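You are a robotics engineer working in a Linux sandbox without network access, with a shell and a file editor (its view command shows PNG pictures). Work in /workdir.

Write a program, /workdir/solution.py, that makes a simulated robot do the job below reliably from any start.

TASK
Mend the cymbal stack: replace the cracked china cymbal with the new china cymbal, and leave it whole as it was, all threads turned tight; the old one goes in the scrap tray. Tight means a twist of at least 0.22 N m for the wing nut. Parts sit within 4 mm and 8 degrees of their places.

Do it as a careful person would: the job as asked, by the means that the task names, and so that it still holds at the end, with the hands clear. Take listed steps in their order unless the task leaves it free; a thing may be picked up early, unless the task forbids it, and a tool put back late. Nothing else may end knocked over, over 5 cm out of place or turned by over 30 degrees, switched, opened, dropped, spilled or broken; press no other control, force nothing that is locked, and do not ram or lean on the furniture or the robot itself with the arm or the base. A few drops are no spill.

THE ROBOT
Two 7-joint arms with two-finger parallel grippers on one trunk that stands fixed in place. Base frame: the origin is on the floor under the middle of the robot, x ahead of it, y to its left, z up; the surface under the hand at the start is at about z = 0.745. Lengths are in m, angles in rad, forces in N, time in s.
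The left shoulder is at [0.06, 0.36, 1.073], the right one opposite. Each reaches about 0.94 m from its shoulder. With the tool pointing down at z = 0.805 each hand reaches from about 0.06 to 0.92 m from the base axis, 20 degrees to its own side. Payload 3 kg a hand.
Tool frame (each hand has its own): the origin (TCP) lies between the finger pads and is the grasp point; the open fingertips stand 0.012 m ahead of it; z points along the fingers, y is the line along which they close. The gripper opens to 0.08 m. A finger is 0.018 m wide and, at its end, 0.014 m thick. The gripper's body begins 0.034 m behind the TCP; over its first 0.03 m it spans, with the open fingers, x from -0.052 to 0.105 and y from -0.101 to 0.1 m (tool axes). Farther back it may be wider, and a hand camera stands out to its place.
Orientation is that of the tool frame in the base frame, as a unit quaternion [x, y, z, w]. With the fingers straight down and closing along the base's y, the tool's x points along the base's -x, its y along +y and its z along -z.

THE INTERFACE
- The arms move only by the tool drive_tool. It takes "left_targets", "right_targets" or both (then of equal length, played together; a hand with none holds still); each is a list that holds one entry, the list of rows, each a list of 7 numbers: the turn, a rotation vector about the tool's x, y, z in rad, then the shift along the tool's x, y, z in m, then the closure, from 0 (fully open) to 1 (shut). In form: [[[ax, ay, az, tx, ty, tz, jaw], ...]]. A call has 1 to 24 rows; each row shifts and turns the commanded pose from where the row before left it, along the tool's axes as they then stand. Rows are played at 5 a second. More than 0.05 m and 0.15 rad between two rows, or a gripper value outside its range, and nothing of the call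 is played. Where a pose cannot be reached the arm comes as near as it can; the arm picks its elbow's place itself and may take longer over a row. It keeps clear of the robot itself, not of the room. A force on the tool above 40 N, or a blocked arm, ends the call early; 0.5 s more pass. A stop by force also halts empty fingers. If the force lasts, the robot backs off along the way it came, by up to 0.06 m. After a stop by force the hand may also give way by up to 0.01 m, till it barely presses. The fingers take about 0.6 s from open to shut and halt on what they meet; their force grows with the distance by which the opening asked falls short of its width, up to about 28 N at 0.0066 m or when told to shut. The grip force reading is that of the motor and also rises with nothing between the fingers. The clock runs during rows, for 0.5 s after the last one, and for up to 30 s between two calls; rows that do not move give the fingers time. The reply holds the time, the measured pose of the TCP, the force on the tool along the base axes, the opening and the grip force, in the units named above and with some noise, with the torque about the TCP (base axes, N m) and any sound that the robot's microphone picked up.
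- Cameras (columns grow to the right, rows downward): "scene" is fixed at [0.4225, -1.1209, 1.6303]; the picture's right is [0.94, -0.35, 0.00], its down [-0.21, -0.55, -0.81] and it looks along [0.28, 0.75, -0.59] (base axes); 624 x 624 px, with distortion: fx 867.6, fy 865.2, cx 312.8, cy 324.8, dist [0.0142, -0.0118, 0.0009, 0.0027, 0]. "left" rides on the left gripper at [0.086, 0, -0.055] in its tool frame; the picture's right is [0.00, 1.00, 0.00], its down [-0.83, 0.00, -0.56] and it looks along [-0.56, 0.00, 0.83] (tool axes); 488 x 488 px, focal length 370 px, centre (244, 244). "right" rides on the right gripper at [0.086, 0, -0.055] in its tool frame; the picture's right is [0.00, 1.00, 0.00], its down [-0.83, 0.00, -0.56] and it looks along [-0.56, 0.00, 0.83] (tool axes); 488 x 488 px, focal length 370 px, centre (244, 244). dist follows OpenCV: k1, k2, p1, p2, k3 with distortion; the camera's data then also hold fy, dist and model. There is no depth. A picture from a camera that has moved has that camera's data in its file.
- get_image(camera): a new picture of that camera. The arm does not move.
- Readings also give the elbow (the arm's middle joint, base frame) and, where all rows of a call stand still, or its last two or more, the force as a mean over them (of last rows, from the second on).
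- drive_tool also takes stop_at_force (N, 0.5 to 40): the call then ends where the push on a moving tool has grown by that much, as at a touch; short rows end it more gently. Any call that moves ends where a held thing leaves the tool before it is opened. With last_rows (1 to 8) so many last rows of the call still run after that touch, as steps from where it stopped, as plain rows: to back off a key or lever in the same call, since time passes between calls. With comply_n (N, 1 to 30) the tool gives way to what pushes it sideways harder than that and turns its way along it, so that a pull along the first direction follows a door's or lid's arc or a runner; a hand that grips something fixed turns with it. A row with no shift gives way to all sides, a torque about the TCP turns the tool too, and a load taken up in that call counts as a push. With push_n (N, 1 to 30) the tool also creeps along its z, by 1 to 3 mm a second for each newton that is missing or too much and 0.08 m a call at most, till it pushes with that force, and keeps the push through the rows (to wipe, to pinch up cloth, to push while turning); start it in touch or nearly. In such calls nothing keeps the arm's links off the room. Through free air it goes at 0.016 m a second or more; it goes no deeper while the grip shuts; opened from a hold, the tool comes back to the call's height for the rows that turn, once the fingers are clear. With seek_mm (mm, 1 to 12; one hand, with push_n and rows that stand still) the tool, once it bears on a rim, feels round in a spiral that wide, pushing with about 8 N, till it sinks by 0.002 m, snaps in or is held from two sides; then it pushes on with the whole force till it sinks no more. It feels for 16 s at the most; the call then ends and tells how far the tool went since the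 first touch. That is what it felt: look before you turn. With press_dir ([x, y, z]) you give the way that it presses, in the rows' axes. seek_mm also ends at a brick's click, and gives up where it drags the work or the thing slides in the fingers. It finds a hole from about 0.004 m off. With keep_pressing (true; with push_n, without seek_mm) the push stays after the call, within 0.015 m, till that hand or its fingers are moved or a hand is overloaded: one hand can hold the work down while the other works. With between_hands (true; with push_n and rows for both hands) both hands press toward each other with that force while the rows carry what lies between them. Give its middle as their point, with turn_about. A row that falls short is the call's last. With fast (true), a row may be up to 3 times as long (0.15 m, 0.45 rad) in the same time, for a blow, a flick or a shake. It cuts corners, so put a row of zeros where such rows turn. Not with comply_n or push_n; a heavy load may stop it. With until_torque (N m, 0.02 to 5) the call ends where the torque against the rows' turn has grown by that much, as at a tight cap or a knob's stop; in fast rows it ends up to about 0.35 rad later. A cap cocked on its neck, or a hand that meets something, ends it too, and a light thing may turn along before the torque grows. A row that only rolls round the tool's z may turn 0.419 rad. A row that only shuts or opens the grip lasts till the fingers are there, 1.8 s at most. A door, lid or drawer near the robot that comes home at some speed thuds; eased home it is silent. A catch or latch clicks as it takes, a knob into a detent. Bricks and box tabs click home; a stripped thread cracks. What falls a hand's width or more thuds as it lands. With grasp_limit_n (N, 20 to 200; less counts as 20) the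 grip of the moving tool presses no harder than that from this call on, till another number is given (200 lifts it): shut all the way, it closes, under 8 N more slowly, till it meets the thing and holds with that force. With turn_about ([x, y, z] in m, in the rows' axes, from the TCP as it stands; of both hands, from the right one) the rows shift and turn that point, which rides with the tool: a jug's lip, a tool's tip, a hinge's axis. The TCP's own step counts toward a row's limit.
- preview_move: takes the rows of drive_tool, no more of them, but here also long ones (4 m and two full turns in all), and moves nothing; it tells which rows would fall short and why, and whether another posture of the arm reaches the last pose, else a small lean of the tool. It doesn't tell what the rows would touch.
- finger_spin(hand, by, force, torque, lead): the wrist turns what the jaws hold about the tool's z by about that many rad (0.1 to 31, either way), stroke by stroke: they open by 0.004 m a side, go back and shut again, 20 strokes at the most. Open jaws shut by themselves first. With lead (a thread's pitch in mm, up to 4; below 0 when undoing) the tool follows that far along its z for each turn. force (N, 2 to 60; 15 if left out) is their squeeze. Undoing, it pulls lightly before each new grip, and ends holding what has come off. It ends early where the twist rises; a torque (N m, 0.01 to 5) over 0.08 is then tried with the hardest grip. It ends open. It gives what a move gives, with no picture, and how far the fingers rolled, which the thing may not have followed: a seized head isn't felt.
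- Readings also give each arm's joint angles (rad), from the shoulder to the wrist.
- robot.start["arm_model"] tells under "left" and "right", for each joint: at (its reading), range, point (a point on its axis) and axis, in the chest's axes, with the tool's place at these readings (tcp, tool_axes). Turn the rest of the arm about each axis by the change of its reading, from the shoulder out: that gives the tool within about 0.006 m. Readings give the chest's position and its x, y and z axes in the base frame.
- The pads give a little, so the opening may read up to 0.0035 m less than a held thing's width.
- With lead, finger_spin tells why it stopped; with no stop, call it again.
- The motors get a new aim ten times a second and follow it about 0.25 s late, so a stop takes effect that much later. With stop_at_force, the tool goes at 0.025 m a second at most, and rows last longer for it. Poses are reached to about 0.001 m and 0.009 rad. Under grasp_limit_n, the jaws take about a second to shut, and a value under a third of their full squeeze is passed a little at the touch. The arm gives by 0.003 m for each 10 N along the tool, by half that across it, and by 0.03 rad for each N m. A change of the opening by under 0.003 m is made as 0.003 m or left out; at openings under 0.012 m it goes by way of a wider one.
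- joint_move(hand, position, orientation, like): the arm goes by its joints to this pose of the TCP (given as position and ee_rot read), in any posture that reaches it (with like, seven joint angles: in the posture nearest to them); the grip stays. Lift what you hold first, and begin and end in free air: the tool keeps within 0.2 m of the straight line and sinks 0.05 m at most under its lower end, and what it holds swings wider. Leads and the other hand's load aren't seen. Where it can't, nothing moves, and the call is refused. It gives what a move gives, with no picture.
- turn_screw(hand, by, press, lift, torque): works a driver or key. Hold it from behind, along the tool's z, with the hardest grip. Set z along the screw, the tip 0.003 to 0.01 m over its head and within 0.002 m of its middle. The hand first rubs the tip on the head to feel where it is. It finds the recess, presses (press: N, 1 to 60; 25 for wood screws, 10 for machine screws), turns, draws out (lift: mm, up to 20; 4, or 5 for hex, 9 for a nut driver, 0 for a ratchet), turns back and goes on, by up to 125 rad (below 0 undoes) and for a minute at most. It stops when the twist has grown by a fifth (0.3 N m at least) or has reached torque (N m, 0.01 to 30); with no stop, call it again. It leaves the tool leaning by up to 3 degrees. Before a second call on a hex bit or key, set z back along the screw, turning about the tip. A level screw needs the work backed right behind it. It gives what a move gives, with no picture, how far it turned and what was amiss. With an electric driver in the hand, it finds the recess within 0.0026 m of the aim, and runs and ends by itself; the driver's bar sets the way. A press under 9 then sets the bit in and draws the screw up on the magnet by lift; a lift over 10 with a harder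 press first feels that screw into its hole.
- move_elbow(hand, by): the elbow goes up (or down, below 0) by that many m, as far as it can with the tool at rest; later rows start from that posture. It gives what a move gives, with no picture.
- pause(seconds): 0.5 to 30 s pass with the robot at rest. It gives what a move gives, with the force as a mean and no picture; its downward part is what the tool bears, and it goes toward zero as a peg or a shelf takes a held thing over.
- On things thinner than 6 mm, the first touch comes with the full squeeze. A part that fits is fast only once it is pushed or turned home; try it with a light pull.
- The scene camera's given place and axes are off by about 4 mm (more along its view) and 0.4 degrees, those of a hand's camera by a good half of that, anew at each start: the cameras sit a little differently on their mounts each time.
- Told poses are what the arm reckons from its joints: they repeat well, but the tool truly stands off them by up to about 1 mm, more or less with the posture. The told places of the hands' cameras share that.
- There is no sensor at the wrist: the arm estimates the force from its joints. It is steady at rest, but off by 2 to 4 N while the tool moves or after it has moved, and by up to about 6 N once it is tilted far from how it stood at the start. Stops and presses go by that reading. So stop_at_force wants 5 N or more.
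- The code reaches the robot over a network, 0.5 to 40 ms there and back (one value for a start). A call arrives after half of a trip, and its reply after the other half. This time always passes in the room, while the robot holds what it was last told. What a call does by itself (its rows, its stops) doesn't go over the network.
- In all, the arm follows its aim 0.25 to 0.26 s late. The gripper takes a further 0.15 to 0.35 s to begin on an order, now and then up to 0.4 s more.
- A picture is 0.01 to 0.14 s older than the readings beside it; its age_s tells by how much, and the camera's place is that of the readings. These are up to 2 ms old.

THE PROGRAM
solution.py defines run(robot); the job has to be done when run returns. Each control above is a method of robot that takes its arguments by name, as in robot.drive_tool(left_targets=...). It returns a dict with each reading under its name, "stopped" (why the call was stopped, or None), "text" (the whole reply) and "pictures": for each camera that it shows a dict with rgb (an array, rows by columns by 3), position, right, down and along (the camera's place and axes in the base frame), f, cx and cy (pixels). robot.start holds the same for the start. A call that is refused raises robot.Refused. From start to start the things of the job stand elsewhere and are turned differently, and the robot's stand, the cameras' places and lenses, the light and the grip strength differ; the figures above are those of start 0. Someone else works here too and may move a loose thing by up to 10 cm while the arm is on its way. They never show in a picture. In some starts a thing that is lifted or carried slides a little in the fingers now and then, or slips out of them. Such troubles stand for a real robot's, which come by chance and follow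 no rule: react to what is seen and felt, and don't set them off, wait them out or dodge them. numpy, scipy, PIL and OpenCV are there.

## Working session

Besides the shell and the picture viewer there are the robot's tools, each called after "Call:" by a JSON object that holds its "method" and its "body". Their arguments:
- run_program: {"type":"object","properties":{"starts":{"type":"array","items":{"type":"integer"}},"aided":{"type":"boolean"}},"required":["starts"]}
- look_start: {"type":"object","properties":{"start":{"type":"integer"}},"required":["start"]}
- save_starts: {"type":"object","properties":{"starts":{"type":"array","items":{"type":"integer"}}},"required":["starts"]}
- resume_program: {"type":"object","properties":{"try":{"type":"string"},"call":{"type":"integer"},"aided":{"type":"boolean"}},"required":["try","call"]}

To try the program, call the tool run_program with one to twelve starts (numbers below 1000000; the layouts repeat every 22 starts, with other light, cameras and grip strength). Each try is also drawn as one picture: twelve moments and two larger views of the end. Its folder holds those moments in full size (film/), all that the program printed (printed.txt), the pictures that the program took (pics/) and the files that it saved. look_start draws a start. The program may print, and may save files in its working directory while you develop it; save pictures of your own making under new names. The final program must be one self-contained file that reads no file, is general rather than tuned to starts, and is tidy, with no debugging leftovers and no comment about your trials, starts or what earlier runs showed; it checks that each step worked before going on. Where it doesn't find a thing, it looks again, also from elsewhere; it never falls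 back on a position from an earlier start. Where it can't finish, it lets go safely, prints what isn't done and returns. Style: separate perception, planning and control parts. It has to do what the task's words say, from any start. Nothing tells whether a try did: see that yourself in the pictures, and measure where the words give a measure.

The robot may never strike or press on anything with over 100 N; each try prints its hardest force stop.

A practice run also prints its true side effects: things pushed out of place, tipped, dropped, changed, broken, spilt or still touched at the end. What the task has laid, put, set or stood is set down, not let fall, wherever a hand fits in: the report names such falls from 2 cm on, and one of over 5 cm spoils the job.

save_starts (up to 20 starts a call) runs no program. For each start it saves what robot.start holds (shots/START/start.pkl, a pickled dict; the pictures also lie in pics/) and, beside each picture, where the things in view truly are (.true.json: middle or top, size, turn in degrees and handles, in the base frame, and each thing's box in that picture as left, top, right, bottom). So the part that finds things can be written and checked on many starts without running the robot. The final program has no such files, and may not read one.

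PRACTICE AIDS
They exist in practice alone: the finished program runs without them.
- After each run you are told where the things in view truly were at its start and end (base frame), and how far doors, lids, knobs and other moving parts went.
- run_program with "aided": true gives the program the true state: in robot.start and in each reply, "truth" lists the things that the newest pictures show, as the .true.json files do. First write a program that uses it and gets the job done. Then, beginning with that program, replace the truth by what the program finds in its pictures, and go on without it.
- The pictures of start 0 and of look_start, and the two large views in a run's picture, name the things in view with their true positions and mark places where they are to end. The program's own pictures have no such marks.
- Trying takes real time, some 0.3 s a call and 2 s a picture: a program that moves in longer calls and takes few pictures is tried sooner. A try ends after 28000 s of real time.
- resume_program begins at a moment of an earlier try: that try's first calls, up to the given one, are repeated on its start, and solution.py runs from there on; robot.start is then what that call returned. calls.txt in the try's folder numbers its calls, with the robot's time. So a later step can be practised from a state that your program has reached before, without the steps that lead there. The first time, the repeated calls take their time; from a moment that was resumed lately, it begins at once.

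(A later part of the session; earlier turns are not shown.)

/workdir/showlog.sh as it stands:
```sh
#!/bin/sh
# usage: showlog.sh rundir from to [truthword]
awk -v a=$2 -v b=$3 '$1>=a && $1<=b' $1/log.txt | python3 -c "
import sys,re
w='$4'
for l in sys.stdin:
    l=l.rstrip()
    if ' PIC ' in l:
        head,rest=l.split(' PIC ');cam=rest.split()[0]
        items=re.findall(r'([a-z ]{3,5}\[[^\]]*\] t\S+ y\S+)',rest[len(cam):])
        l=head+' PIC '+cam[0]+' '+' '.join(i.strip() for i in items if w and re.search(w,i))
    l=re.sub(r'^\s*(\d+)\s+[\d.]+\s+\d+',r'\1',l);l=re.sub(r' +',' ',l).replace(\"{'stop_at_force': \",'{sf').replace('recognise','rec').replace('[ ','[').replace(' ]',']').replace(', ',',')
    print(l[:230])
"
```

Call:
{"method": "run_program", "body": {"starts": [63,64,65,66,67,68,69,70], "aided": true}}

```text
start 63: the program ran to its end; ended at 695 s after 408 calls; force stops 0; side effects: none; picture: runs/036_start63/film.png
truly, at the start (base frame, m): cymbal felt middle [0.785, 0.095, 0.845], turned -90.0 degrees; new china cymbal middle [0.81, -0.15, 0.796], turned -90.0 degrees; small bell cymbal middle [0.785, 0.095, 0.823], turned -90.0 degrees; wing nut middle [0.785, 0.095, 0.865], turned -90.0 degrees; cracked china cymbal middle [0.785, 0.095, 0.801], turned -90.0 degrees; scrap top [0.865, -0.377, 0.758], turned -90.0 degrees; table cymbal stand middle [0.785, 0.095, 0.81], turned -90.0 degrees; cymbal kit board middle [0.85, -0.15, 0.783], turned -90.0 degrees
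truly, at the end (base frame, m): cymbal felt middle [0.785, 0.094, 0.805], turned -90.0 degrees; cymbal felt middle [0.635, 0.375, 0.754], turned -68.0 degrees; cymbal felt middle [0.755, 0.304, 0.754], turned -70.0 degrees; new china cymbal middle [0.812, -0.15, 0.796], turned -51.0 degrees; small bell cymbal middle [0.635, 0.225, 0.758], turned -83.0 degrees; wing nut middle [0.745, 0.399, 0.756], turned -1.0 degrees; cracked china cymbal middle [0.971, -0.393, 0.794], turned -130.0 degrees; scrap top [1.019, -0.464, 0.756], turned -106.0 degrees; table cymbal stand middle [0.785, 0.095, 0.81], turned -90.0 degrees; cymbal kit board middle [0.85, -0.15, 0.783], turned -90.0 degrees; yellow band t-shirt middle [0.962, 0.358, 0.78], its own corners (two of the hem, then the upper outer ends) [[1.004, 0.384, 0.746], [0.964, 0.347, 0.746], [0.849, 0.385, 0.746], [0.932, 0.394, 0.746]], the middle of its top edge [0.93, 0.379, 0.803], 16% lying open
truly, parts that move: piano eighth octave c key slides from 0 (shut) to 10 (open) mm: -0 at the start, -0 to -0 on the way, -0 at the end; piano seventh octave b key slides from 0 (shut) to 10 (open) mm: -0 at the start, -0 to -0 on the way, -0 at the end; piano seventh octave a key slides from 0 (shut) to 10 (open) mm: -0 at the start, -0 to -0 on the way, -0 at the end; piano seventh octave g key slides from 0 (shut) to 10 (open) mm: -0 at the start, -0 to -0 on the way, -0 at the end
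Gave up putting the cracked china in the scrap tray: the fingers do not get round the cracked china. Not done: putting the cracked china in the scrap tray, fetching the new china, clearing the right hand, putting on the new china, putting on the middle felt, putting on the bell cymbal, putting on the top felt, tightening the wing nut
calls 407 sim 694.9 real 869 DROP cracked china | 194:cracked china slipped | DROP cracked china | 238:cracked china slipped | 257:cracked china slipped | 279:cracked china slipped | 300:cracked china sits badly in fingers | 322:unwind | 322:a move of right hand was refused: it found no way there; nothing moved | 331:unwind | 337:unwind | 352:cracked china slipped | 356:unwind | 362:unwind | 376:fingers do not get round cracked china | 379:unwind | 385:unwind | 392:unwind | 400:fingers do not get round cracked china | 404:unwind

start 64: the program ran to its end; ended at 721 s after 499 calls; force stops 4, the hardest at 43 N; side effects: none; picture: runs/036_start64/film.png
truly, at the start (base frame, m): cymbal felt middle [0.785, 0.195, 0.845], turned -90.0 degrees; new china cymbal middle [0.81, -0.05, 0.796], turned -90.0 degrees; small bell cymbal middle [0.785, 0.195, 0.823], turned -90.0 degrees; wing nut middle [0.785, 0.195, 0.865], turned -90.0 degrees; cracked china cymbal middle [0.785, 0.195, 0.801], turned -90.0 degrees; scrap top [0.865, -0.277, 0.758], turned -90.0 degrees; scrap tray middle [0.865, -0.277, 0.766], turned -90.0 degrees; cymbal kit board middle [0.85, -0.05, 0.783], turned -90.0 degrees; table cymbal stand middle [0.785, 0.195, 0.81], turned -90.0 degrees
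truly, at the end (base frame, m): cymbal felt middle [0.785, 0.195, 0.845], turned -84.0 degrees; new china cymbal middle [0.785, 0.193, 0.801], turned -87.0 degrees; small bell cymbal middle [0.786, 0.194, 0.823], turned -72.0 degrees; wing nut middle [0.725, 0.383, 0.753], turned -171.0 degrees; cracked china cymbal middle [0.865, -0.278, 0.773], turned -141.0 degrees; scrap top [0.865, -0.277, 0.758], turned -90.0 degrees; table cymbal stand middle [0.785, 0.195, 0.81], turned -90.0 degrees; scrap tray middle [0.865, -0.277, 0.766], turned -90.0 degrees; yellow band t-shirt middle [0.962, 0.458, 0.78], its own corners (two of the hem, then the upper outer ends) [[1.004, 0.484, 0.746], [0.965, 0.447, 0.746], [0.849, 0.485, 0.746], [0.932, 0.494, 0.746]], the middle of its top edge [0.93, 0.479, 0.803], 16% lying open
Gave up tightening the wing nut: the wing nut was not found. Not done: tightening the wing nut
calls 499 sim 720.5 real 985 slide3 | DROP bell cymbal | 149:bell cymbal slipped | slide4 | 321:['heard: thud'] | DROP bell cymbal | 324:bell cymbal slipped | 417:wing nut is not between fingers | DROP wing nut | 441:wing nut slipped | 447:left hand was stopped on its way | 466:wing nut was not found | 469:left hand was stopped on its way | 473:left hand was stopped on its way | 477:left hand was stopped on its way | 497:wing nut was not found

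start 65: the program ran to its end; ended at 958 s after 713 calls; force stops 0; side effects: none; picture: runs/036_start65/film.png
truly, at the start (base frame, m): cymbal felt middle [0.785, 0.145, 0.845], turned -90.0 degrees; new china cymbal middle [0.81, -0.1, 0.796], turned -90.0 degrees; small bell cymbal middle [0.785, 0.145, 0.823], turned -90.0 degrees; wing nut middle [0.785, 0.145, 0.865], turned -90.0 degrees; cracked china cymbal middle [0.785, 0.145, 0.801], turned -90.0 degrees; scrap top [0.865, -0.327, 0.758], turned -90.0 degrees; table cymbal stand middle [0.785, 0.145, 0.81], turned -90.0 degrees; cymbal kit board middle [0.85, -0.1, 0.783], turned -90.0 degrees
truly, at the end (base frame, m): cymbal felt middle [0.787, 0.145, 0.844], turned -83.0 degrees; new china cymbal middle [0.787, 0.145, 0.799], turned -81.0 degrees; small bell cymbal middle [0.787, 0.144, 0.822], turned -86.0 degrees; wing nut middle [0.786, 0.145, 0.864], turned -168.0 degrees; cracked china cymbal middle [0.864, -0.327, 0.773], turned -137.0 degrees; scrap top [0.865, -0.327, 0.758], turned -90.0 degrees; scrap tray middle [0.865, -0.327, 0.766], turned -90.0 degrees; table cymbal stand middle [0.786, 0.145, 0.81], turned -91.0 degrees; yellow band t-shirt middle [0.962, 0.408, 0.78], its own corners (two of the hem, then the upper outer ends) [[1.004, 0.434, 0.746], [0.964, 0.397, 0.746], [0.849, 0.435, 0.746], [0.932, 0.444, 0.746]], the middle of its top edge [0.93, 0.429, 0.803], 16% lying open
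The stack is mended, its nut bore 0.36 N m, and the cracked china is in the tray.
calls 713 sim 957.5 real 1836 136:['heard: thud'] | DROP top felt | 139:top felt slipped | DROP bell cymbal | 184:bell cymbal slipped | DROP new china | 304:new china slipped | twist 0.02 after 66 deg | twist 0.17 after 66 deg | twist 0.61 after 7 deg | twist 0.36 after 7 deg

start 66: the program ran to its end; ended at 863 s after 605 calls; force stops 0; side effects: none; picture: runs/036_start66/film.png
truly, at the start (base frame, m): cymbal felt middle [0.785, 0.095, 0.845], turned -90.0 degrees; new china cymbal middle [0.81, -0.15, 0.796], turned -90.0 degrees; small bell cymbal middle [0.785, 0.095, 0.823], turned -90.0 degrees; wing nut middle [0.785, 0.095, 0.865], turned -90.0 degrees; cracked china cymbal middle [0.785, 0.095, 0.801], turned -90.0 degrees; scrap top [0.865, -0.377, 0.758], turned -90.0 degrees; scrap tray middle [0.865, -0.377, 0.766], turned -90.0 degrees; cymbal kit board middle [0.85, -0.15, 0.783], turned -90.0 degrees
truly, at the end (base frame, m): cymbal felt middle [0.785, 0.094, 0.844], turned -91.0 degrees; new china cymbal middle [0.786, 0.093, 0.8], turned -92.0 degrees; small bell cymbal middle [0.785, 0.094, 0.822], turned -91.0 degrees; wing nut middle [0.786, 0.095, 0.864], turned -108.0 degrees; cracked china cymbal middle [0.864, -0.378, 0.773], turned -137.0 degrees; scrap top [0.865, -0.377, 0.758], turned -90.0 degrees; scrap tray middle [0.865, -0.377, 0.766], turned -90.0 degrees; table cymbal stand middle [0.786, 0.095, 0.81], turned -92.0 degrees; cymbal kit board middle [0.85, -0.15, 0.783], turned -90.0 degrees; yellow band t-shirt middle [0.962, 0.358, 0.78], its own corners (two of the hem, then the upper outer ends) [[1.004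, 0.384, 0.746], [0.964, 0.347, 0.746], [0.849, 0.385, 0.746], [0.932, 0.394, 0.746]], the middle of its top edge [0.93, 0.379, 0.803], 16% lying open
The stack is mended, its nut bore 0.52 N m, and the cracked china is in the tray.
calls 605 sim 862.6 real 1595 DROP middle felt | 283:middle felt slipped | 297:middle felt is not between fingers | 303:unwind | twist 0.00 after 66 deg | twist 0.54 after 6 deg | twist 0.52 after 7 deg

start 67: the program ran to its end; ended at 942 s after 683 calls; force stops 0; side effects: none; picture: runs/036_start67/film.png
truly, at the start (base frame, m): cymbal felt middle [0.785, 0.095, 0.845], turned -90.0 degrees; new china cymbal middle [0.81, -0.15, 0.796], turned -90.0 degrees; small bell cymbal middle [0.785, 0.095, 0.823], turned -90.0 degrees; wing nut middle [0.785, 0.095, 0.865], turned -90.0 degrees; cracked china cymbal middle [0.785, 0.095, 0.801], turned -90.0 degrees; scrap top [0.865, -0.377, 0.758], turned -90.0 degrees; cymbal kit board middle [0.85, -0.15, 0.783], turned -90.0 degrees; scrap tray middle [0.865, -0.377, 0.766], turned -90.0 degrees; table cymbal stand middle [0.785, 0.095, 0.81], turned -90.0 degrees
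truly, at the end (base frame, m): cymbal felt middle [0.786, 0.094, 0.844], turned -66.0 degrees; new china cymbal middle [0.787, 0.094, 0.8], turned -92.0 degrees; small bell cymbal middle [0.786, 0.093, 0.822], turned -85.0 degrees; wing nut middle [0.785, 0.094, 0.864], turned -72.0 degrees; cracked china cymbal middle [0.866, -0.377, 0.773], turned -131.0 degrees; scrap top [0.865, -0.377, 0.758], turned -90.0 degrees; scrap tray middle [0.865, -0.377, 0.766], turned -90.0 degrees; table cymbal stand middle [0.785, 0.095, 0.81], turned -91.0 degrees; cymbal kit board middle [0.85, -0.15, 0.783], turned -90.0 degrees; yellow band t-shirt middle [0.962, 0.358, 0.78], its own corners (two of the hem, then the upper outer ends) [[1.004, 0.385, 0.746], [0.964, 0.348, 0.746], [0.849, 0.385, 0.746], [0.932, 0.394, 0.746]], the middle of its top edge [0.93, 0.379, 0.803], 16% lying open
The stack is mended, its nut bore 0.42 N m, and the cracked china is in the tray.
calls 683 sim 942.0 real 1596 DROP bell cymbal | 161:bell cymbal slipped | DROP middle felt | 204:middle felt slipped | slide4 | 334:['heard: thud'] | DROP middle felt | 337:middle felt slipped | 430:top felt is not between fingers | twist 0.20 after 41 deg | twist 0.42 after 12 deg | twist 0.49 after 14 deg

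start 68: the program ran to its end; ended at 1249 s after 871 calls; force stops 0; side effects: none; picture: runs/036_start68/film.png
truly, at the start (base frame, m): cymbal felt middle [0.835, 0.195, 0.845], turned -90.0 degrees; new china cymbal middle [0.86, -0.05, 0.796], turned -90.0 degrees; small bell cymbal middle [0.835, 0.195, 0.823], turned -90.0 degrees; wing nut middle [0.835, 0.195, 0.865], turned -90.0 degrees; cracked china cymbal middle [0.835, 0.195, 0.801], turned -90.0 degrees; scrap top [0.915, -0.277, 0.758], turned -90.0 degrees
truly, at the end (base frame, m): cymbal felt middle [0.833, 0.194, 0.844], turned -46.0 degrees; new china cymbal middle [0.834, 0.194, 0.8], turned -86.0 degrees; small bell cymbal middle [0.833, 0.193, 0.822], turned -80.0 degrees; wing nut middle [0.832, 0.194, 0.864], turned -124.0 degrees; cracked china cymbal middle [0.913, -0.275, 0.773], turned -135.0 degrees; scrap top [0.914, -0.277, 0.758], turned -90.0 degrees; table cymbal stand middle [0.832, 0.194, 0.81], turned -93.0 degrees; scrap tray middle [0.914, -0.277, 0.766], turned -90.0 degrees
The stack is mended, its nut bore 0.38 N m, and the cracked china is in the tray.
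calls 869 sim 1248.6 real 1971 DROP top felt | 137:top felt slipped | DROP bell cymbal | 184:bell cymbal slipped | 203:unwind | 203:a move of left hand was refused: it found no way there; nothing moved | 205:unwind | 205:a move of left hand was refused: it found no way there; nothing moved | 215:unwind | 224:fingers do not get round bell cymbal | 228:unwind | 263:['heard: thud'] | DROP middle felt | 266:middle felt slipped | DROP cracked china | 315:cracked china slipped | DROP new china | 401:new china slipped | DROP middle felt | 457:middle felt slipped | DROP top felt | 536:top felt slipped | 583:['heard: thud'] | DROP w

start 69: the program ran to its end; ended at 983 s after 727 calls; force stops 0; side effects: none; picture: runs/036_start69/film.png
truly, at the start (base frame, m): cymbal felt middle [0.785, 0.145, 0.845], turned -90.0 degrees; new china cymbal middle [0.81, -0.1, 0.796], turned -90.0 degrees; small bell cymbal middle [0.785, 0.145, 0.823], turned -90.0 degrees; wing nut middle [0.785, 0.145, 0.865], turned -90.0 degrees; cracked china cymbal middle [0.785, 0.145, 0.801], turned -90.0 degrees; scrap top [0.865, -0.327, 0.758], turned -90.0 degrees; cymbal kit board middle [0.85, -0.1, 0.783], turned -90.0 degrees; scrap tray middle [0.865, -0.327, 0.766], turned -90.0 degrees; table cymbal stand middle [0.785, 0.145, 0.81], turned -90.0 degrees
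truly, at the end (base frame, m): cymbal felt middle [0.786, 0.146, 0.844], turned -89.0 degrees; new china cymbal middle [0.786, 0.145, 0.8], turned -82.0 degrees; small bell cymbal middle [0.787, 0.145, 0.822], turned -109.0 degrees; wing nut middle [0.785, 0.145, 0.864], turned -82.0 degrees; cracked china cymbal middle [0.865, -0.327, 0.773], turned -138.0 degrees; scrap top [0.865, -0.327, 0.758], turned -90.0 degrees; scrap tray middle [0.865, -0.327, 0.766], turned -90.0 degrees; table cymbal stand middle [0.785, 0.145, 0.81], turned -91.0 degrees; yellow band t-shirt middle [0.962, 0.408, 0.78], its own corners (two of the hem, then the upper outer ends) [[1.004, 0.435, 0.746], [0.964, 0.398, 0.746], [0.849, 0.435, 0.746], [0.932, 0.444, 0.746]], the middle of its top edge [0.93, 0.429, 0.803], 16% lying open
The stack is mended, its nut bore 0.55 N m, and the cracked china is in the tray.
calls 727 sim 983.5 real 1713 DROP bell cymbal | 155:bell cymbal slipped | 212:['heard: thud'] | DROP cracked china | 215:cracked china slipped | DROP new china | 282:new china slipped | 376:['heard: thud'] | DROP bell cymbal | 379:bell cymbal slipped | 407:unwind | DROP top felt | 453:top felt slipped | twist 0.25 after 66 deg | twist 0.55 after 7 deg | twist 0.57 after 7 deg

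start 70: the program ran to its end; ended at 824 s after 578 calls; force stops 0; side effects: none; picture: runs/036_start70/film.png
truly, at the start (base frame, m): cymbal felt middle [0.785, 0.095, 0.845], turned -90.0 degrees; new china cymbal middle [0.81, -0.15, 0.796], turned -90.0 degrees; small bell cymbal middle [0.785, 0.095, 0.823], turned -90.0 degrees; wing nut middle [0.785, 0.095, 0.865], turned -90.0 degrees; cracked china cymbal middle [0.785, 0.095, 0.801], turned -90.0 degrees; scrap top [0.865, -0.377, 0.758], turned -90.0 degrees; cymbal kit board middle [0.85, -0.15, 0.783], turned -90.0 degrees; scrap tray middle [0.865, -0.377, 0.766], turned -90.0 degrees
truly, at the end (base frame, m): cymbal felt middle [0.786, 0.095, 0.844], turned -79.0 degrees; new china cymbal middle [0.785, 0.095, 0.8], turned -91.0 degrees; small bell cymbal middle [0.787, 0.094, 0.822], turned -91.0 degrees; wing nut middle [0.786, 0.094, 0.864], turned -146.0 degrees; cracked china cymbal middle [0.865, -0.377, 0.773], turned -136.0 degrees; scrap top [0.865, -0.377, 0.758], turned -90.0 degrees; scrap tray middle [0.865, -0.377, 0.766], turned -90.0 degrees; table cymbal stand middle [0.786, 0.094, 0.81], turned -91.0 degrees; cymbal kit board middle [0.85, -0.15, 0.783], turned -90.0 degrees; yellow band t-shirt middle [0.962, 0.358, 0.78], its own corners (two of the hem, then the upper outer ends) [[1.004, 0.384, 0.746], [0.964, 0.347, 0.746], [0.849, 0.385, 0.746], [0.932, 0.394, 0.746]], the middle of its top edge [0.93, 0.379, 0.803], 16% lying open
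The stack is mended, its nut bore 0.47 N m, and the cracked china is in the tray.
calls 578 sim 824.0 real 1372 DROP cracked china | 194:cracked china slipped | 291:unwind | DROP top felt | 371:top felt slipped | twist 0.51 after 7 deg | twist 0.22 after 6 deg | twist 0.47 after 7 deg
```

```bash
cd /workdir; ./showlog.sh runs/036_start64 410 480 "wing" | cut -c1-200 | grep -v "^[0-9]* l [12] .*[0-9]$" | head -110
```

```text
410 PIC l wing [745,500,756] t0 y0.0
410 fit rec_rod [783.8 194.4 865.9] d [-0.1 0.8 0.] tilt 0.0 yaw 0 score 0.58 seen 0.93
410 fit rec_rod [783.8 193.6 865.9] d [0. -0.8 0.] tilt 0.0 yaw 0 score 0.58 seen 1.00
410 >> locate wing nut
411 l 12 [740. 500.4 838.6] y-2.94 F [-0.8,1.7,2.9] Mz -0.07 j [-0.691,-0.143] w 0.0598 0.1
412 PIC l wing [745,500,756] t0 y0.0
412 fit rec [744.1 499.2 757.4] d [1.2 -0.7 -1.8] tilt 0.0 yaw -180 score 0.49 seen 1.00 tier 0
412 swing 0.0
412 >> reach_round wing nut
414 l 24 [744.3 499.3 837.9] y-0.22 F [1.1,1.5,-1.3] Mz 0.12 j [0.272,0.757] w 0.0568 0.0
415 l 4 [744.5 499.1 838.3] y0.01 F [-0.3,1.9,-0.8] Mz -0.14 j [0.295,0.836] w 0.0568 0.0
416 l 17 [744.2 499.7 761.8] y0.01 F [0.9,0.8,-0.8] Mz 0.06 j [0.328,0.735] w 0.0568 0.0 {sf8}
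417 PIC l wing [667,465,756] t0 y-1.0
417 fit rec [740.3 497. 755.4] d [-3.8 -2.2 -2.] tilt 0.0 yaw -179 score 0.10 seen 1.00 tier 0 NONE
417 !! SETBACK the wing nut is not between the fingers
417 >> free_hand
418 l 24 [744.2 500. 879.] y0.01 F [-0.5,1.0,-1.9] Mz -0.18 j [0.286,0.901] w 0.0568 0.0 {sf12}
419 l 8 [743.9 500. 913.4] y0.01 F [0.1,-0.1,-0.7] Mz -0.25 j [0.265,0.958] w 0.0568 0.0 {sf12}
419 >> free_hand
419 >> put_on_nut
419 >> fetch wing nut
419 >> sight_stack
420 l 24 [774.4 247.4 914.5] y-2.79 F [-1.4,3.4,0.3] Mz -0.2 j [-0.255,0.194] w 0.0568 0.0
421 l 7 [780.9 195. 915.3] y-3.37 F [-0.4,2.0,2.1] Mz -0.19 j [-0.494,0.087] w 0.0568 0.0
422 PIC l wing [667,465,756] t0 y-1.0
422 fit rec_rod [783.8 194.9 865.9] d [-0. 1.3 0.] tilt 0.0 yaw 0 score 0.58 seen 0.92
422 fit rec_rod [783.7 194. 865.9] d [-0.1 -0.9 0.] tilt 0.0 yaw 0 score 0.57 seen 1.00
422 >> locate wing nut
423 l 12 [740.9 499.2 835.9] y-2.94 F [-0.2,3.8,2.8] Mz -0.13 j [-0.552,-0.148] w 0.0568 0.0
424 PIC l wing [667,465,756] t0 y-1.0
424 fit rec [749.8 493.8 758.] d [5.7 -5.4 0.6] tilt 0.0 yaw -151 score 0.11 seen 1.00 tier 0 NONE
425 l 9 [704.7 492.2 1045.2] y-2.94 F [-1.5,1.2,1.7] Mz -0.28 j [-0.237,0.199] w 0.0568 0.2
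426 PIC l wing [667,465,756] t0 y-1.0
426 search 0.023 (array([664.8,464.1,756.5]),179,0)
427 l 9 [660.8 464. 836.5] y-2.97 F [-0.9,2.2,1.4] Mz -0.01 j [-0.522,-0.346] w 0.0568 0.1
428 PIC l wing [667,465,756] t0 y-1.0
428 fit rec [665.4 463.6 753.5] d [0.6 -0.4 -3.] tilt 0.0 yaw 177 score 0.54 seen 1.00 tier 0
428 swing 0.0
428 >> reach_round wing nut
430 l 24 [665. 464.7 836.3] y-0.26 F [0.1,1.5,-0.2] Mz -0.18 j [0.328,0.585] w 0.0568 0.0
431 l 4 [665.9 464.8 836.3] y-0.04 F [-0.4,0.1,-1.0] Mz 0.0 j [0.344,0.663] w 0.0568 0.1
432 l 17 [664.8 464.2 758.] y-0.05 F [1.4,1.4,0.9] Mz 0.09 j [0.436,0.555] w 0.0568 0.0 {sf8}
433 PIC l wing [667,465,756] t0 y-1.0
433 fit rec [665.5 464.5 758.5] d [0.1 0.9 5.] tilt 0.0 yaw 179 score 0.60 seen 1.00 tier 0
434 l 2 [665.8 465.1 762.5] y-0.01 F [0.1,1.6,0.1] Mz -0.01 j [0.435,0.562] w 0.0568 0.1 {sf8}
435 >> lift wing nut
436 l 10 [665.5 464.8 802.7] y-0.01 F [0.9,0.2,-0.9] Mz -0.06 j [0.393,0.62] w 0.0138 43.7 {sf10}
437 PIC l wing [667,464,797] t0 y-1.0
437 fit held [666.8 464.4 798.] d [1.3 0.1 -0.6] tilt 0.6 yaw 179 score 0.60 seen 0.82 tier 0
437 >> thread_on wing nut
437 >> aim_at_rod wing nut
438 l 12 [782.2 214.5 902.8] y-0.00 F [-0.1,1.0,0.0] Mz -0.18 j [0.291,1.038] w 0.0338 0.0
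439 l 3 [782.2 214.7 902.9] y-0.00 F [0.1,1.0,-0.1] Mz -0.17 j [0.291,1.038] w 0.0 33.3
440 ## DROP wing nut [782.3 214.2 903.1]
441 PIC l wing [725,383,753] t111 y-171.0
441 !! SETBACK the wing nut has slipped out of the fingers
441 >> free_hand
443 l 4 [782.1 213.9 914.9] y-0.00 F [1.0,0.4,0.2] Mz -0.18 j [0.286,1.058] w 0.0605 0.0 {sf12}
443 >> free_hand
443 >> put_on_nut
443 >> fetch wing nut
443 >> sight_stack
444 l 24 [779.9 198.8 915.6] y-2.79 F [1.0,1.4,1.3] Mz -0.1 j [-0.218,0.218] w 0.0605 0.0
445 l 7 [780.6 196.8 914.5] y-3.37 F [-0.6,3.6,3.1] Mz 0.08 j [-0.482,0.082] w 0.0605 0.0
446 PIC l wing [725,383,753] t111 y-171.0
446 fit rec_rod [783.9 194.4 865.9] d [0.2 0.4 0.] tilt 0.0 yaw 0 score 0.54 seen 0.93
446 fit rec_rod [784.1 193.7 865.9] d [0.2 -0.8 0.] tilt 0.0 yaw 0 score 0.58 seen 1.00
446 >> locate wing nut
447 l 4 [778.3 213.4 862.] y-3.34 F [-1.4,2.6,7.1] Mz -0.35 j [-0.527,-0.045] w 0.0605 0.3 ['stopped in row 4 (left hand): the force on the tool passed its limit at 40 N (the readings']
447 !! SETBACK the left hand was stopped on its way
447 >> free_hand
448 l 12 [777.6 213.6 913.9] y-3.34 F [-0.4,3.0,0.5] Mz -0.2 j [-0.524,0.051] w 0.0605 0.0 {sf12}
448 >> free_hand
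448 >> put_on_nut
448 >> fetch wing nut
448 >> sight_stack
449 l 3 [780.6 195.6 916.4] y-3.37 F [0.3,3.9,1.0] Mz -0.11 j [-0.538,0.089] w 0.0605 0.2
450 PIC l wing [725,383,753] t111 y-171.0
450 fit rec_rod [784.1 194. 865.9] d [-0. 0.4 0.] tilt 0.0 yaw 0 score 0.60 seen 0.93
450 fit rec_rod [784.3 194.2 865.9] d [0.3 0.1 0.] tilt 0.0 yaw 0 score 0.56 seen 1.00
450 >> locate wing nut
451 l 4 [778. 213.5 856.] y-3.35 F [-9.1,5.6,31.5] Mz -0.29 j [-0.579,-0.047] w 0.0605 0.0
452 PIC l wing [725,383,753] t111 y-171.0
452 fit rec [779.8 213.7 756.5] d [-2.1 -0.2 -2.5] tilt 0.0 yaw -20 score 0.33 seen 1.00 tier 0 NONE
453 l 9 [744.7 217.7 1028.1] y-3.34 F [0.3,3.0,1.9] Mz 0.03 j [-0.403,0.255] w 0.0605 0.0
454 PIC l wing [725,383,753] t111 y-171.0
454 search 0.023 None
455 l 3 [741. 208.9 1044.7] y-3.36 F [0.7,2.5,3.0] Mz -0.11 j [-0.332,0.262] w 0.0605 0.0
456 PIC l wing [725,383,753] t111 y-171.0
456 search 0.023 None
457 l 7 [581.6 212.2 1044.7] y-3.42 F [0.7,2.9,2.4] Mz -0.21 j [0.346,0.119] w 0.0605 0.0
458 PIC l wing [725,383,753] t111 y-171.0
458 search 0.023 None
459 l 10 [721.5 444.8 1045.1] y-3.02 F [1.6,4.0,2.9] Mz -0.29 j [-0.18,0.208] w 0.0605 0.2
460 PIC l wing [725,383,753] t111 y-171.0
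460 search 0.023 None
461 l 15 [684.7 0.6 1046.7] y-3.66 F [-0.1,2.6,1.3] Mz -0.09 j [-0.428,0.311] w 0.0605 0.1
462 PIC l wing [725,383,753] t111 y-171.0
462 search 0.023 None
463 l 7 [528.3 5.5 1044.] y-3.79 F [-0.4,2.7,1.5] Mz -0.1 j [0.079,0.131] w 0.0605 0.0
464 PIC l wing [725,383,753] t111 y-171.0
464 search 0.023 None
465 l 15 [522.9 444.2 1044.] y-2.97 F [1.1,0.8,1.5] Mz 0.02 j [0.333,0.122] w 0.0605 0.1
466 PIC l wing [725,383,753] t111 y-171.0
466 search 0.023 None
466 !! SETBACK the wing nut was not found
466 >> free_hand
466 >> free_hand
466 >> put_on_nut
466 >> fetch wing nut
```

View /workdir/runs/036_start64/film.png

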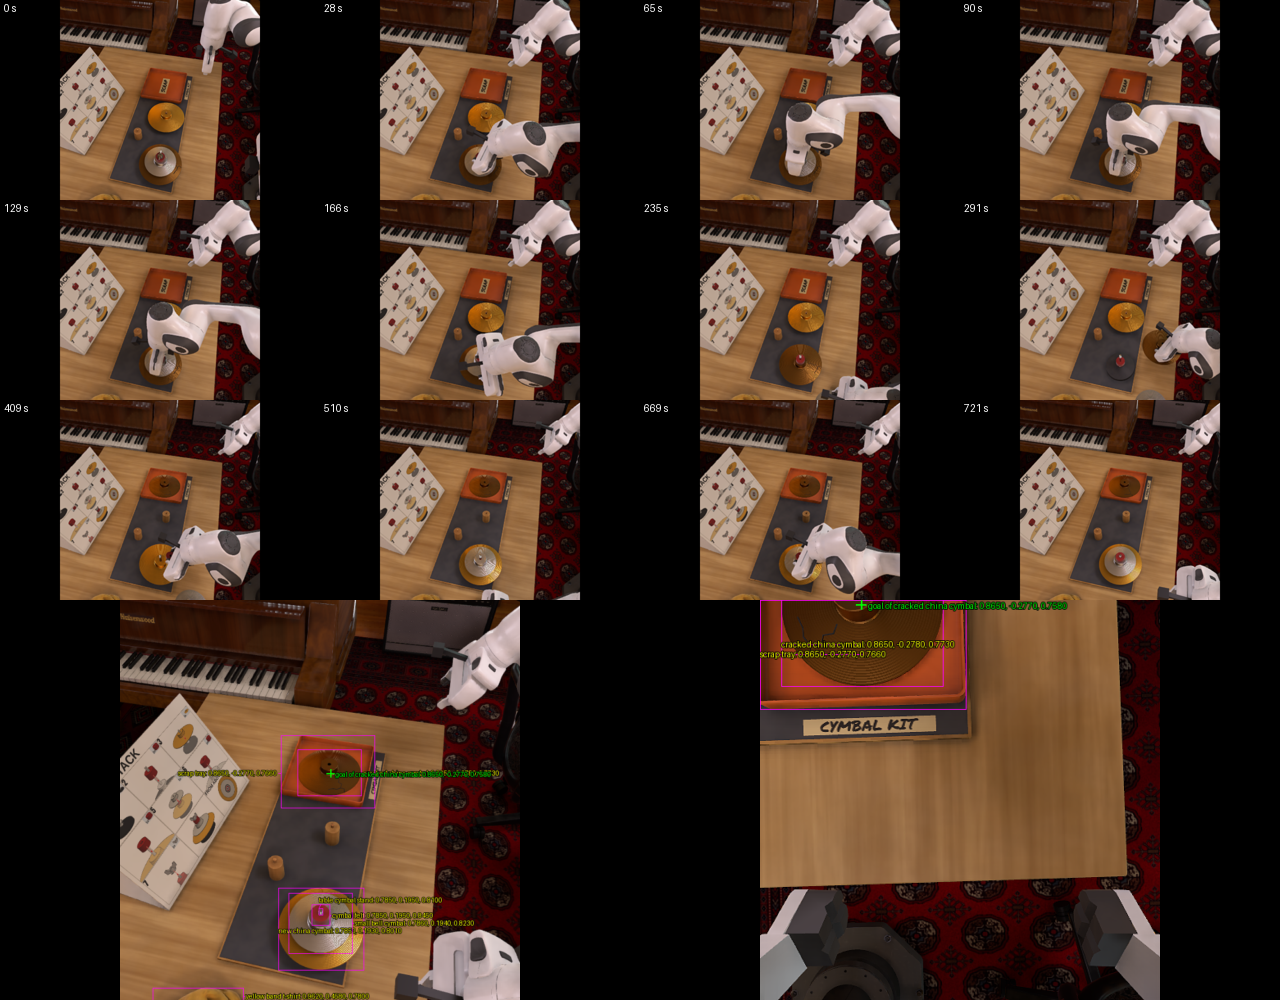

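```bash
cd /workdir; ./showlog.sh runs/036_start63 228 325 "crack" | cut -c1-175 | sed 's/ Mz [-0-9.]*//' | grep -v "^[0-9]* l [12] .*[0-9]$" | head -130
```

```text
228 r 17 [616.8 -46.8 777.4] y3.66 F [-1.9,0.9,-0.9] j [-0.262,-0.37] w 0.0801 0.2 {sf8}
229 PIC r crack[620,-46,760] t0 y-106.0
229 fit rec [620.8 -44.9 774.7] d [-0.1 -0.6 0.] tilt 0.0 yaw -3 score 0.68 seen 0.63 tier 0
230 r 2 [616.7 -46.8 777.3] y3.66 F [-1.8,0.8,-0.8] j [-0.262,-0.37] w 0.0801 0.0
231 r 2 [617.7 -47.2 777.4] y3.66 F [-1.9,1.1,-1.1] j [-0.264,-0.368] w 0.0801 0.0
232 r 1 [617.4 -47.5 777.4] y3.65 F [-1.2,1.6,-1.1] j [-0.257,-0.368] w 0.0498 27.9
232 >> lift cracked china
233 r 10 [617.4 -47.4 817.5] y3.65 F [-1.4,0.9,-3.8] j [-0.291,-0.305] w 0.0498 28.0 {sf10}
234 PIC r crack[620,-46,800] t0 y-106.0
234 fit held [621. -45.2 815.2] d [-0.3 -0.5 0.4] tilt 0.6 yaw -3 score 0.69 seen 0.56 tier 0
234 >> set_down
235 r 6 [697.3 -154.1 870.5] y3.48 F [-0.6,1.5,-2.4] j [-0.417,-0.117] w 0.0699 0.0
236 r 3 [696.9 -154.4 870.5] y3.48 F [-0.1,1.1,-1.4] j [-0.417,-0.117] w 0.0 21.9
237 r 1 [696.9 -154.4 870.4] y3.48 F [0.0,1.0,-1.4] j [-0.417,-0.117] w 0.0 21.5
237 ## DROP cracked china [697.3 -154. 870.4]
238 PIC r crack[652,-87,765] t3 y-109.0
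238 !! SETBACK the cracked china has slipped out of the fingers
238 >> free_hand
238 >> free_hand
239 r 1 [696.9 -154.4 870.5] y3.48 F [-0.1,1.0,-1.4] j [-0.417,-0.117] w 0.0597 0.0
240 r 10 [697.6 -154.1 915.7] y3.48 F [-0.4,1.3,-0.8] j [-0.326,-0.031] w 0.0597 0.1 {sf12}
240 >> scrap
241 r 11 [825.6 -375.3 1044.6] y3.12 F [0.9,0.4,-0.4] j [-0.173,0.347] w 0.0597 0.1
242 PIC r crack[652,-87,765] t3 y-109.0
242 search 0.1125 (array([866.3,-375.9,777.9]),90,0)
242 >> locate cracked china
243 r 12 [693.1 -156. 854.2] y3.46 F [0.8,1.5,-1.3] j [-0.394,-0.194] w 0.0597 0.1
244 PIC r crack[652,-87,765] t3 y-109.0
244 fit rec [696.4 -148. 769.6] d [-0.7 5.9 -5.4] tilt 0.0 yaw 0 score 0.25 seen 0.89 tier 0 NONE
245 r 9 [659.3 -166.9 1045.4] y3.45 F [-0.6,1.6,0.0] j [-0.124,0.171] w 0.0597 0.1
246 PIC r crack[652,-87,765] t3 y-109.0
246 search 0.09 (array([652.5,-85.2,777.7]),0,4)
247 r 8 [648.2 -86.5 858.3] y3.58 F [-1.2,1.9,-0.3] j [-0.469,-0.211] w 0.0597 0.0
248 PIC r crack[652,-87,765] t3 y-109.0
248 fit rec [652.3 -85.7 779.8] d [-0.3 -0.5 2.1] tilt 3.3 yaw -0 score 0.72 seen 0.89 tier 1
248 swing 0.0
248 >> reach_round cracked china
249 r 1 [648.1 -86.5 858.4] y3.57 F [-1.1,1.9,-0.3] j [-0.469,-0.211] w 0.0798 0.1
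250 r 2 [648.1 -87.6 858.4] y3.57 F [-1.2,2.1,-0.3] j [-0.471,-0.211] w 0.0798 0.1
251 r 17 [648.5 -88.1 782.2] y3.58 F [-0.7,1.2,-1.5] j [-0.311,-0.339] w 0.0798 0.0 {sf8}
252 PIC r crack[652,-87,765] t3 y-109.0
252 fit rec [652.1 -86.2 779.9] d [-0.2 -0.5 0.1] tilt 3.3 yaw -0 score 0.68 seen 0.63 tier 0
253 r 1 [648.4 -88.3 782.2] y3.57 F [-0.5,0.7,-1.4] j [-0.311,-0.339] w 0.0498 27.4
253 >> lift cracked china
254 r 10 [648.5 -87.5 822.7] y3.57 F [-0.8,1.6,-4.4] j [-0.351,-0.274] w 0.0498 28.0 {sf10}
255 PIC r crack[652,-86,805] t3 y-109.0
255 fit held [651.9 -85.1 820.4] d [0. 0. 0.3] tilt 2.4 yaw 0 score 0.65 seen 0.58 tier 0
255 >> set_down
256 r 16 [691.8 -145.5 872.6] y3.49 F [-1.0,1.4,-0.3] j [-0.433,-0.133] w 0.0342 0.1 ['stopped in row 5 (right hand): the held thing left the tool; the commanded pose 
257 PIC r crack[641,-115,765] t3 y-94.0
257 !! SETBACK the cracked china has slipped out of the fingers
257 >> free_hand
257 >> free_hand
258 r 1 [691.7 -145.5 873.3] y3.49 F [-1.2,1.6,-0.7] j [-0.435,-0.133] w 0.06 0.0
259 r 10 [691.8 -146. 914.3] y3.49 F [-0.5,1.6,-2.3] j [-0.447,-0.049] w 0.06 0.1 {sf12}
259 >> scrap
260 r 11 [825.5 -375.3 1044.7] y3.12 F [1.6,1.0,-0.9] j [-0.25,0.354] w 0.06 0.1
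261 PIC r crack[641,-115,765] t3 y-94.0
261 search 0.1125 (array([866.2,-376.1,777.7]),90,0)
261 >> locate cracked china
262 r 12 [688.5 -145.8 856.] y3.46 F [0.1,-0.5,-0.9] j [-0.517,-0.185] w 0.06 0.0
263 PIC r crack[641,-115,765] t3 y-94.0
263 fit rec [685.7 -141.5 769.2] d [-6.1 3.3 -5.8] tilt 0.0 yaw 0 score 0.26 seen 0.86 tier 0 NONE
264 r 9 [653.4 -158.3 1045.5] y3.47 F [-0.4,0.4,-1.1] j [-0.136,0.168] w 0.06 0.1
265 PIC r crack[641,-115,765] t3 y-94.0
265 search 0.09 (array([641.5,-113.5,778.2]),0,4)
266 r 8 [637.8 -115.4 858.4] y3.54 F [-0.7,1.4,-0.1] j [-0.576,-0.257] w 0.06 0.1
267 PIC r crack[641,-115,765] t3 y-94.0
267 fit rec [641.2 -114.2 779.5] d [-0.4 -0.7 1.2] tilt 3.2 yaw -0 score 0.71 seen 0.89 tier 1
267 swing 0.0
267 >> reach_round cracked china
268 r 1 [637.8 -115.5 858.5] y3.54 F [-0.5,1.5,-0.2] j [-0.576,-0.257] w 0.0798 0.1
269 r 2 [637.8 -115.5 858.5] y3.54 F [-0.6,1.4,-0.2] j [-0.576,-0.257] w 0.0798 0.0
270 r 17 [636.7 -116.1 781.5] y3.54 F [-0.3,1.2,-1.4] j [-0.412,-0.408] w 0.0798 0.0 {sf8}
271 PIC r crack[641,-115,765] t3 y-94.0
271 fit rec [641. -114.4 779.4] d [-0.2 -0.2 -0.1] tilt 3.2 yaw -0 score 0.68 seen 0.62 tier 0
272 r 2 [636.7 -116.2 781.5] y3.54 F [-0.3,1.3,-1.3] j [-0.412,-0.408] w 0.0798 0.0
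273 r 2 [638. -116.1 782.6] y3.54 F [-0.5,1.5,-1.5] j [-0.415,-0.405] w 0.0798 0.1
274 r 2 [637.1 -116.7 782.8] y3.54 F [-0.4,1.1,-1.6] j [-0.415,-0.408] w 0.0798 0.0
275 r 1 [637.2 -116.6 782.9] y3.54 F [-0.5,1.3,-1.5] j [-0.415,-0.407] w 0.0486 27.5
275 >> lift cracked china
276 r 10 [636.8 -116.9 822.7] y3.54 F [-0.2,0.9,-4.3] j [-0.466,-0.339] w 0.0483 27.0 {sf10}
277 PIC r crack[640,-115,804] t2 y-96.0
277 fit held [640.8 -114.8 819.] d [0.7 0.2 -0.2] tilt 1.8 yaw -0 score 0.66 seen 0.58 tier 1
277 >> set_down
278 r 15 [733.1 -228.2 872.7] y3.36 F [-0.8,0.6,-0.2] j [-0.609,-0.082] w 0.0 21.6 ['stopped in row 7 (right hand): the held thing left the tool; the commanded pose i
279 PIC r crack[639,-200,765] t3 y-103.0
279 !! SETBACK the cracked china has slipped out of the fingers
279 >> free_hand
279 >> free_hand
280 r 1 [733.2 -228.2 872.8] y3.36 F [-0.6,0.1,-0.6] j [-0.609,-0.082] w 0.06 0.1
281 r 10 [733.6 -228.4 914.9] y3.36 F [-0.6,0.6,-1.0] j [-0.597,0.005] w 0.06 0.0 {sf12}
281 >> scrap
282 r 9 [826. -375.3 1045.5] y3.12 F [0.7,1.0,-1.2] j [-0.394,0.374] w 0.06 0.0
283 PIC r crack[639,-200,765] t3 y-103.0
283 search 0.1125 (array([866.1,-376.1,777.8]),0,0)
283 >> locate cracked china
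284 r 10 [728.9 -228.7 855.5] y3.33 F [0.3,2.1,-0.7] j [-0.651,-0.143] w 0.06 0.1
285 PIC r crack[639,-200,765] t3 y-103.0
285 fit rec [731.3 -231.8 767.9] d [-1.8 -3.7 -7.1] tilt 0.0 yaw 0 score 0.23 seen 0.89 tier 0 NONE
286 r 9 [693.8 -236.3 1045.1] y3.34 F [-0.9,1.5,-0.2] j [-0.311,0.197] w 0.06 0.1
287 PIC r crack[639,-200,765] t3 y-103.0
287 search 0.09 (array([639. ,-198.7,779.1]),0,3)
288 r 8 [634.6 -199.3 859.3] y3.40 F [-0.5,0.9,-1.0] j [-0.689,-0.34] w 0.06 0.1
289 PIC r crack[639,-200,765] t3 y-103.0
289 fit rec [638.7 -199.3 779.1] d [-0.3 -0.6 0.1] tilt 2.7 yaw -0 score 0.67 seen 0.89 tier 0
289 swing 0.0
289 >> reach_round cracked china
290 r 1 [634.6 -199.3 859.3] y3.40 F [-0.6,0.8,-0.9] j [-0.689,-0.34] w 0.0798 0.0
291 r 2 [634.7 -200.3 859.8] y3.42 F [-0.9,0.6,-1.0] j [-0.698,-0.335] w 0.0798 0.0
292 r 17 [635.1 -200.3 781.6] y3.42 F [-0.7,0.4,-0.3] j [-0.538,-0.492] w 0.0798 0.1 {sf8}
293 PIC r crack[639,-200,765] t3 y-103.0
293 fit rec [638.4 -199.3 780.] d [-0.4 -0. 0.8] tilt 2.7 yaw -0 score 0.64 seen 0.60 tier 0
294 r 2 [635.1 -200.5 781.6] y3.41 F [-0.5,1.0,-0.5] j [-0.543,-0.499] w 0.0798 0.1
295 r 2 [634.3 -201. 782.7] y3.42 F [-0.5,0.8,-1.0] j [-0.545,-0.499] w 0.0798 0.1
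296 r 1 [634.2 -201.1 782.6] y3.41 F [-0.6,0.8,-0.5] j [-0.545,-0.499] w 0.0483 27.6
296 >> lift cracked china
297 r 9 [634.5 -201.2 821.5] y3.41 F [-1.1,0.1,-3.3] j [-0.613,-0.424] w 0.0483 27.4 {sf10}
298 PIC r crack[639,-200,803] t1 y-103.0
298 fit held [639.5 -199.1 818.2] d [0.4 0.2 -0.6] tilt 1.3 yaw 0 score 0.65 seen 0.58 tier 0
298 >> set_down
299 r 12 [860.2 -377.8 831.3] y3.12 F [0.4,1.1,-2.2] j [-0.726,0.138] w 0.0492 28.3
300 PIC r crack[851,-378,814] t30 y-102.0
300 fit held [865.1 -375.7 829.4] d [0. 1.5 1.5] tilt 1.6 yaw -17 score 0.17 seen 0.58 tier 0 NONE
300 !! SETBACK the cracked china sits badly in the fingers
300 >> free_hand
300 >> free_hand
301 r 15 [617.5 -47.2 818.7] y3.65 F [-1.5,1.3,-2.6] j [-0.773,-0.337] w 0.0492 27.9
302 r 15 [617.9 -46.7 780.1] y3.64 F [-0.6,1.3,-2.2] j [-0.709,-0.408] w 0.0489 27.8 {sf8}
303 r 1 [618. -46.7 780.2] y3.64 F [-1.0,1.3,-0.9] j [-0.709,-0.408] w 0.0798 0.0
```

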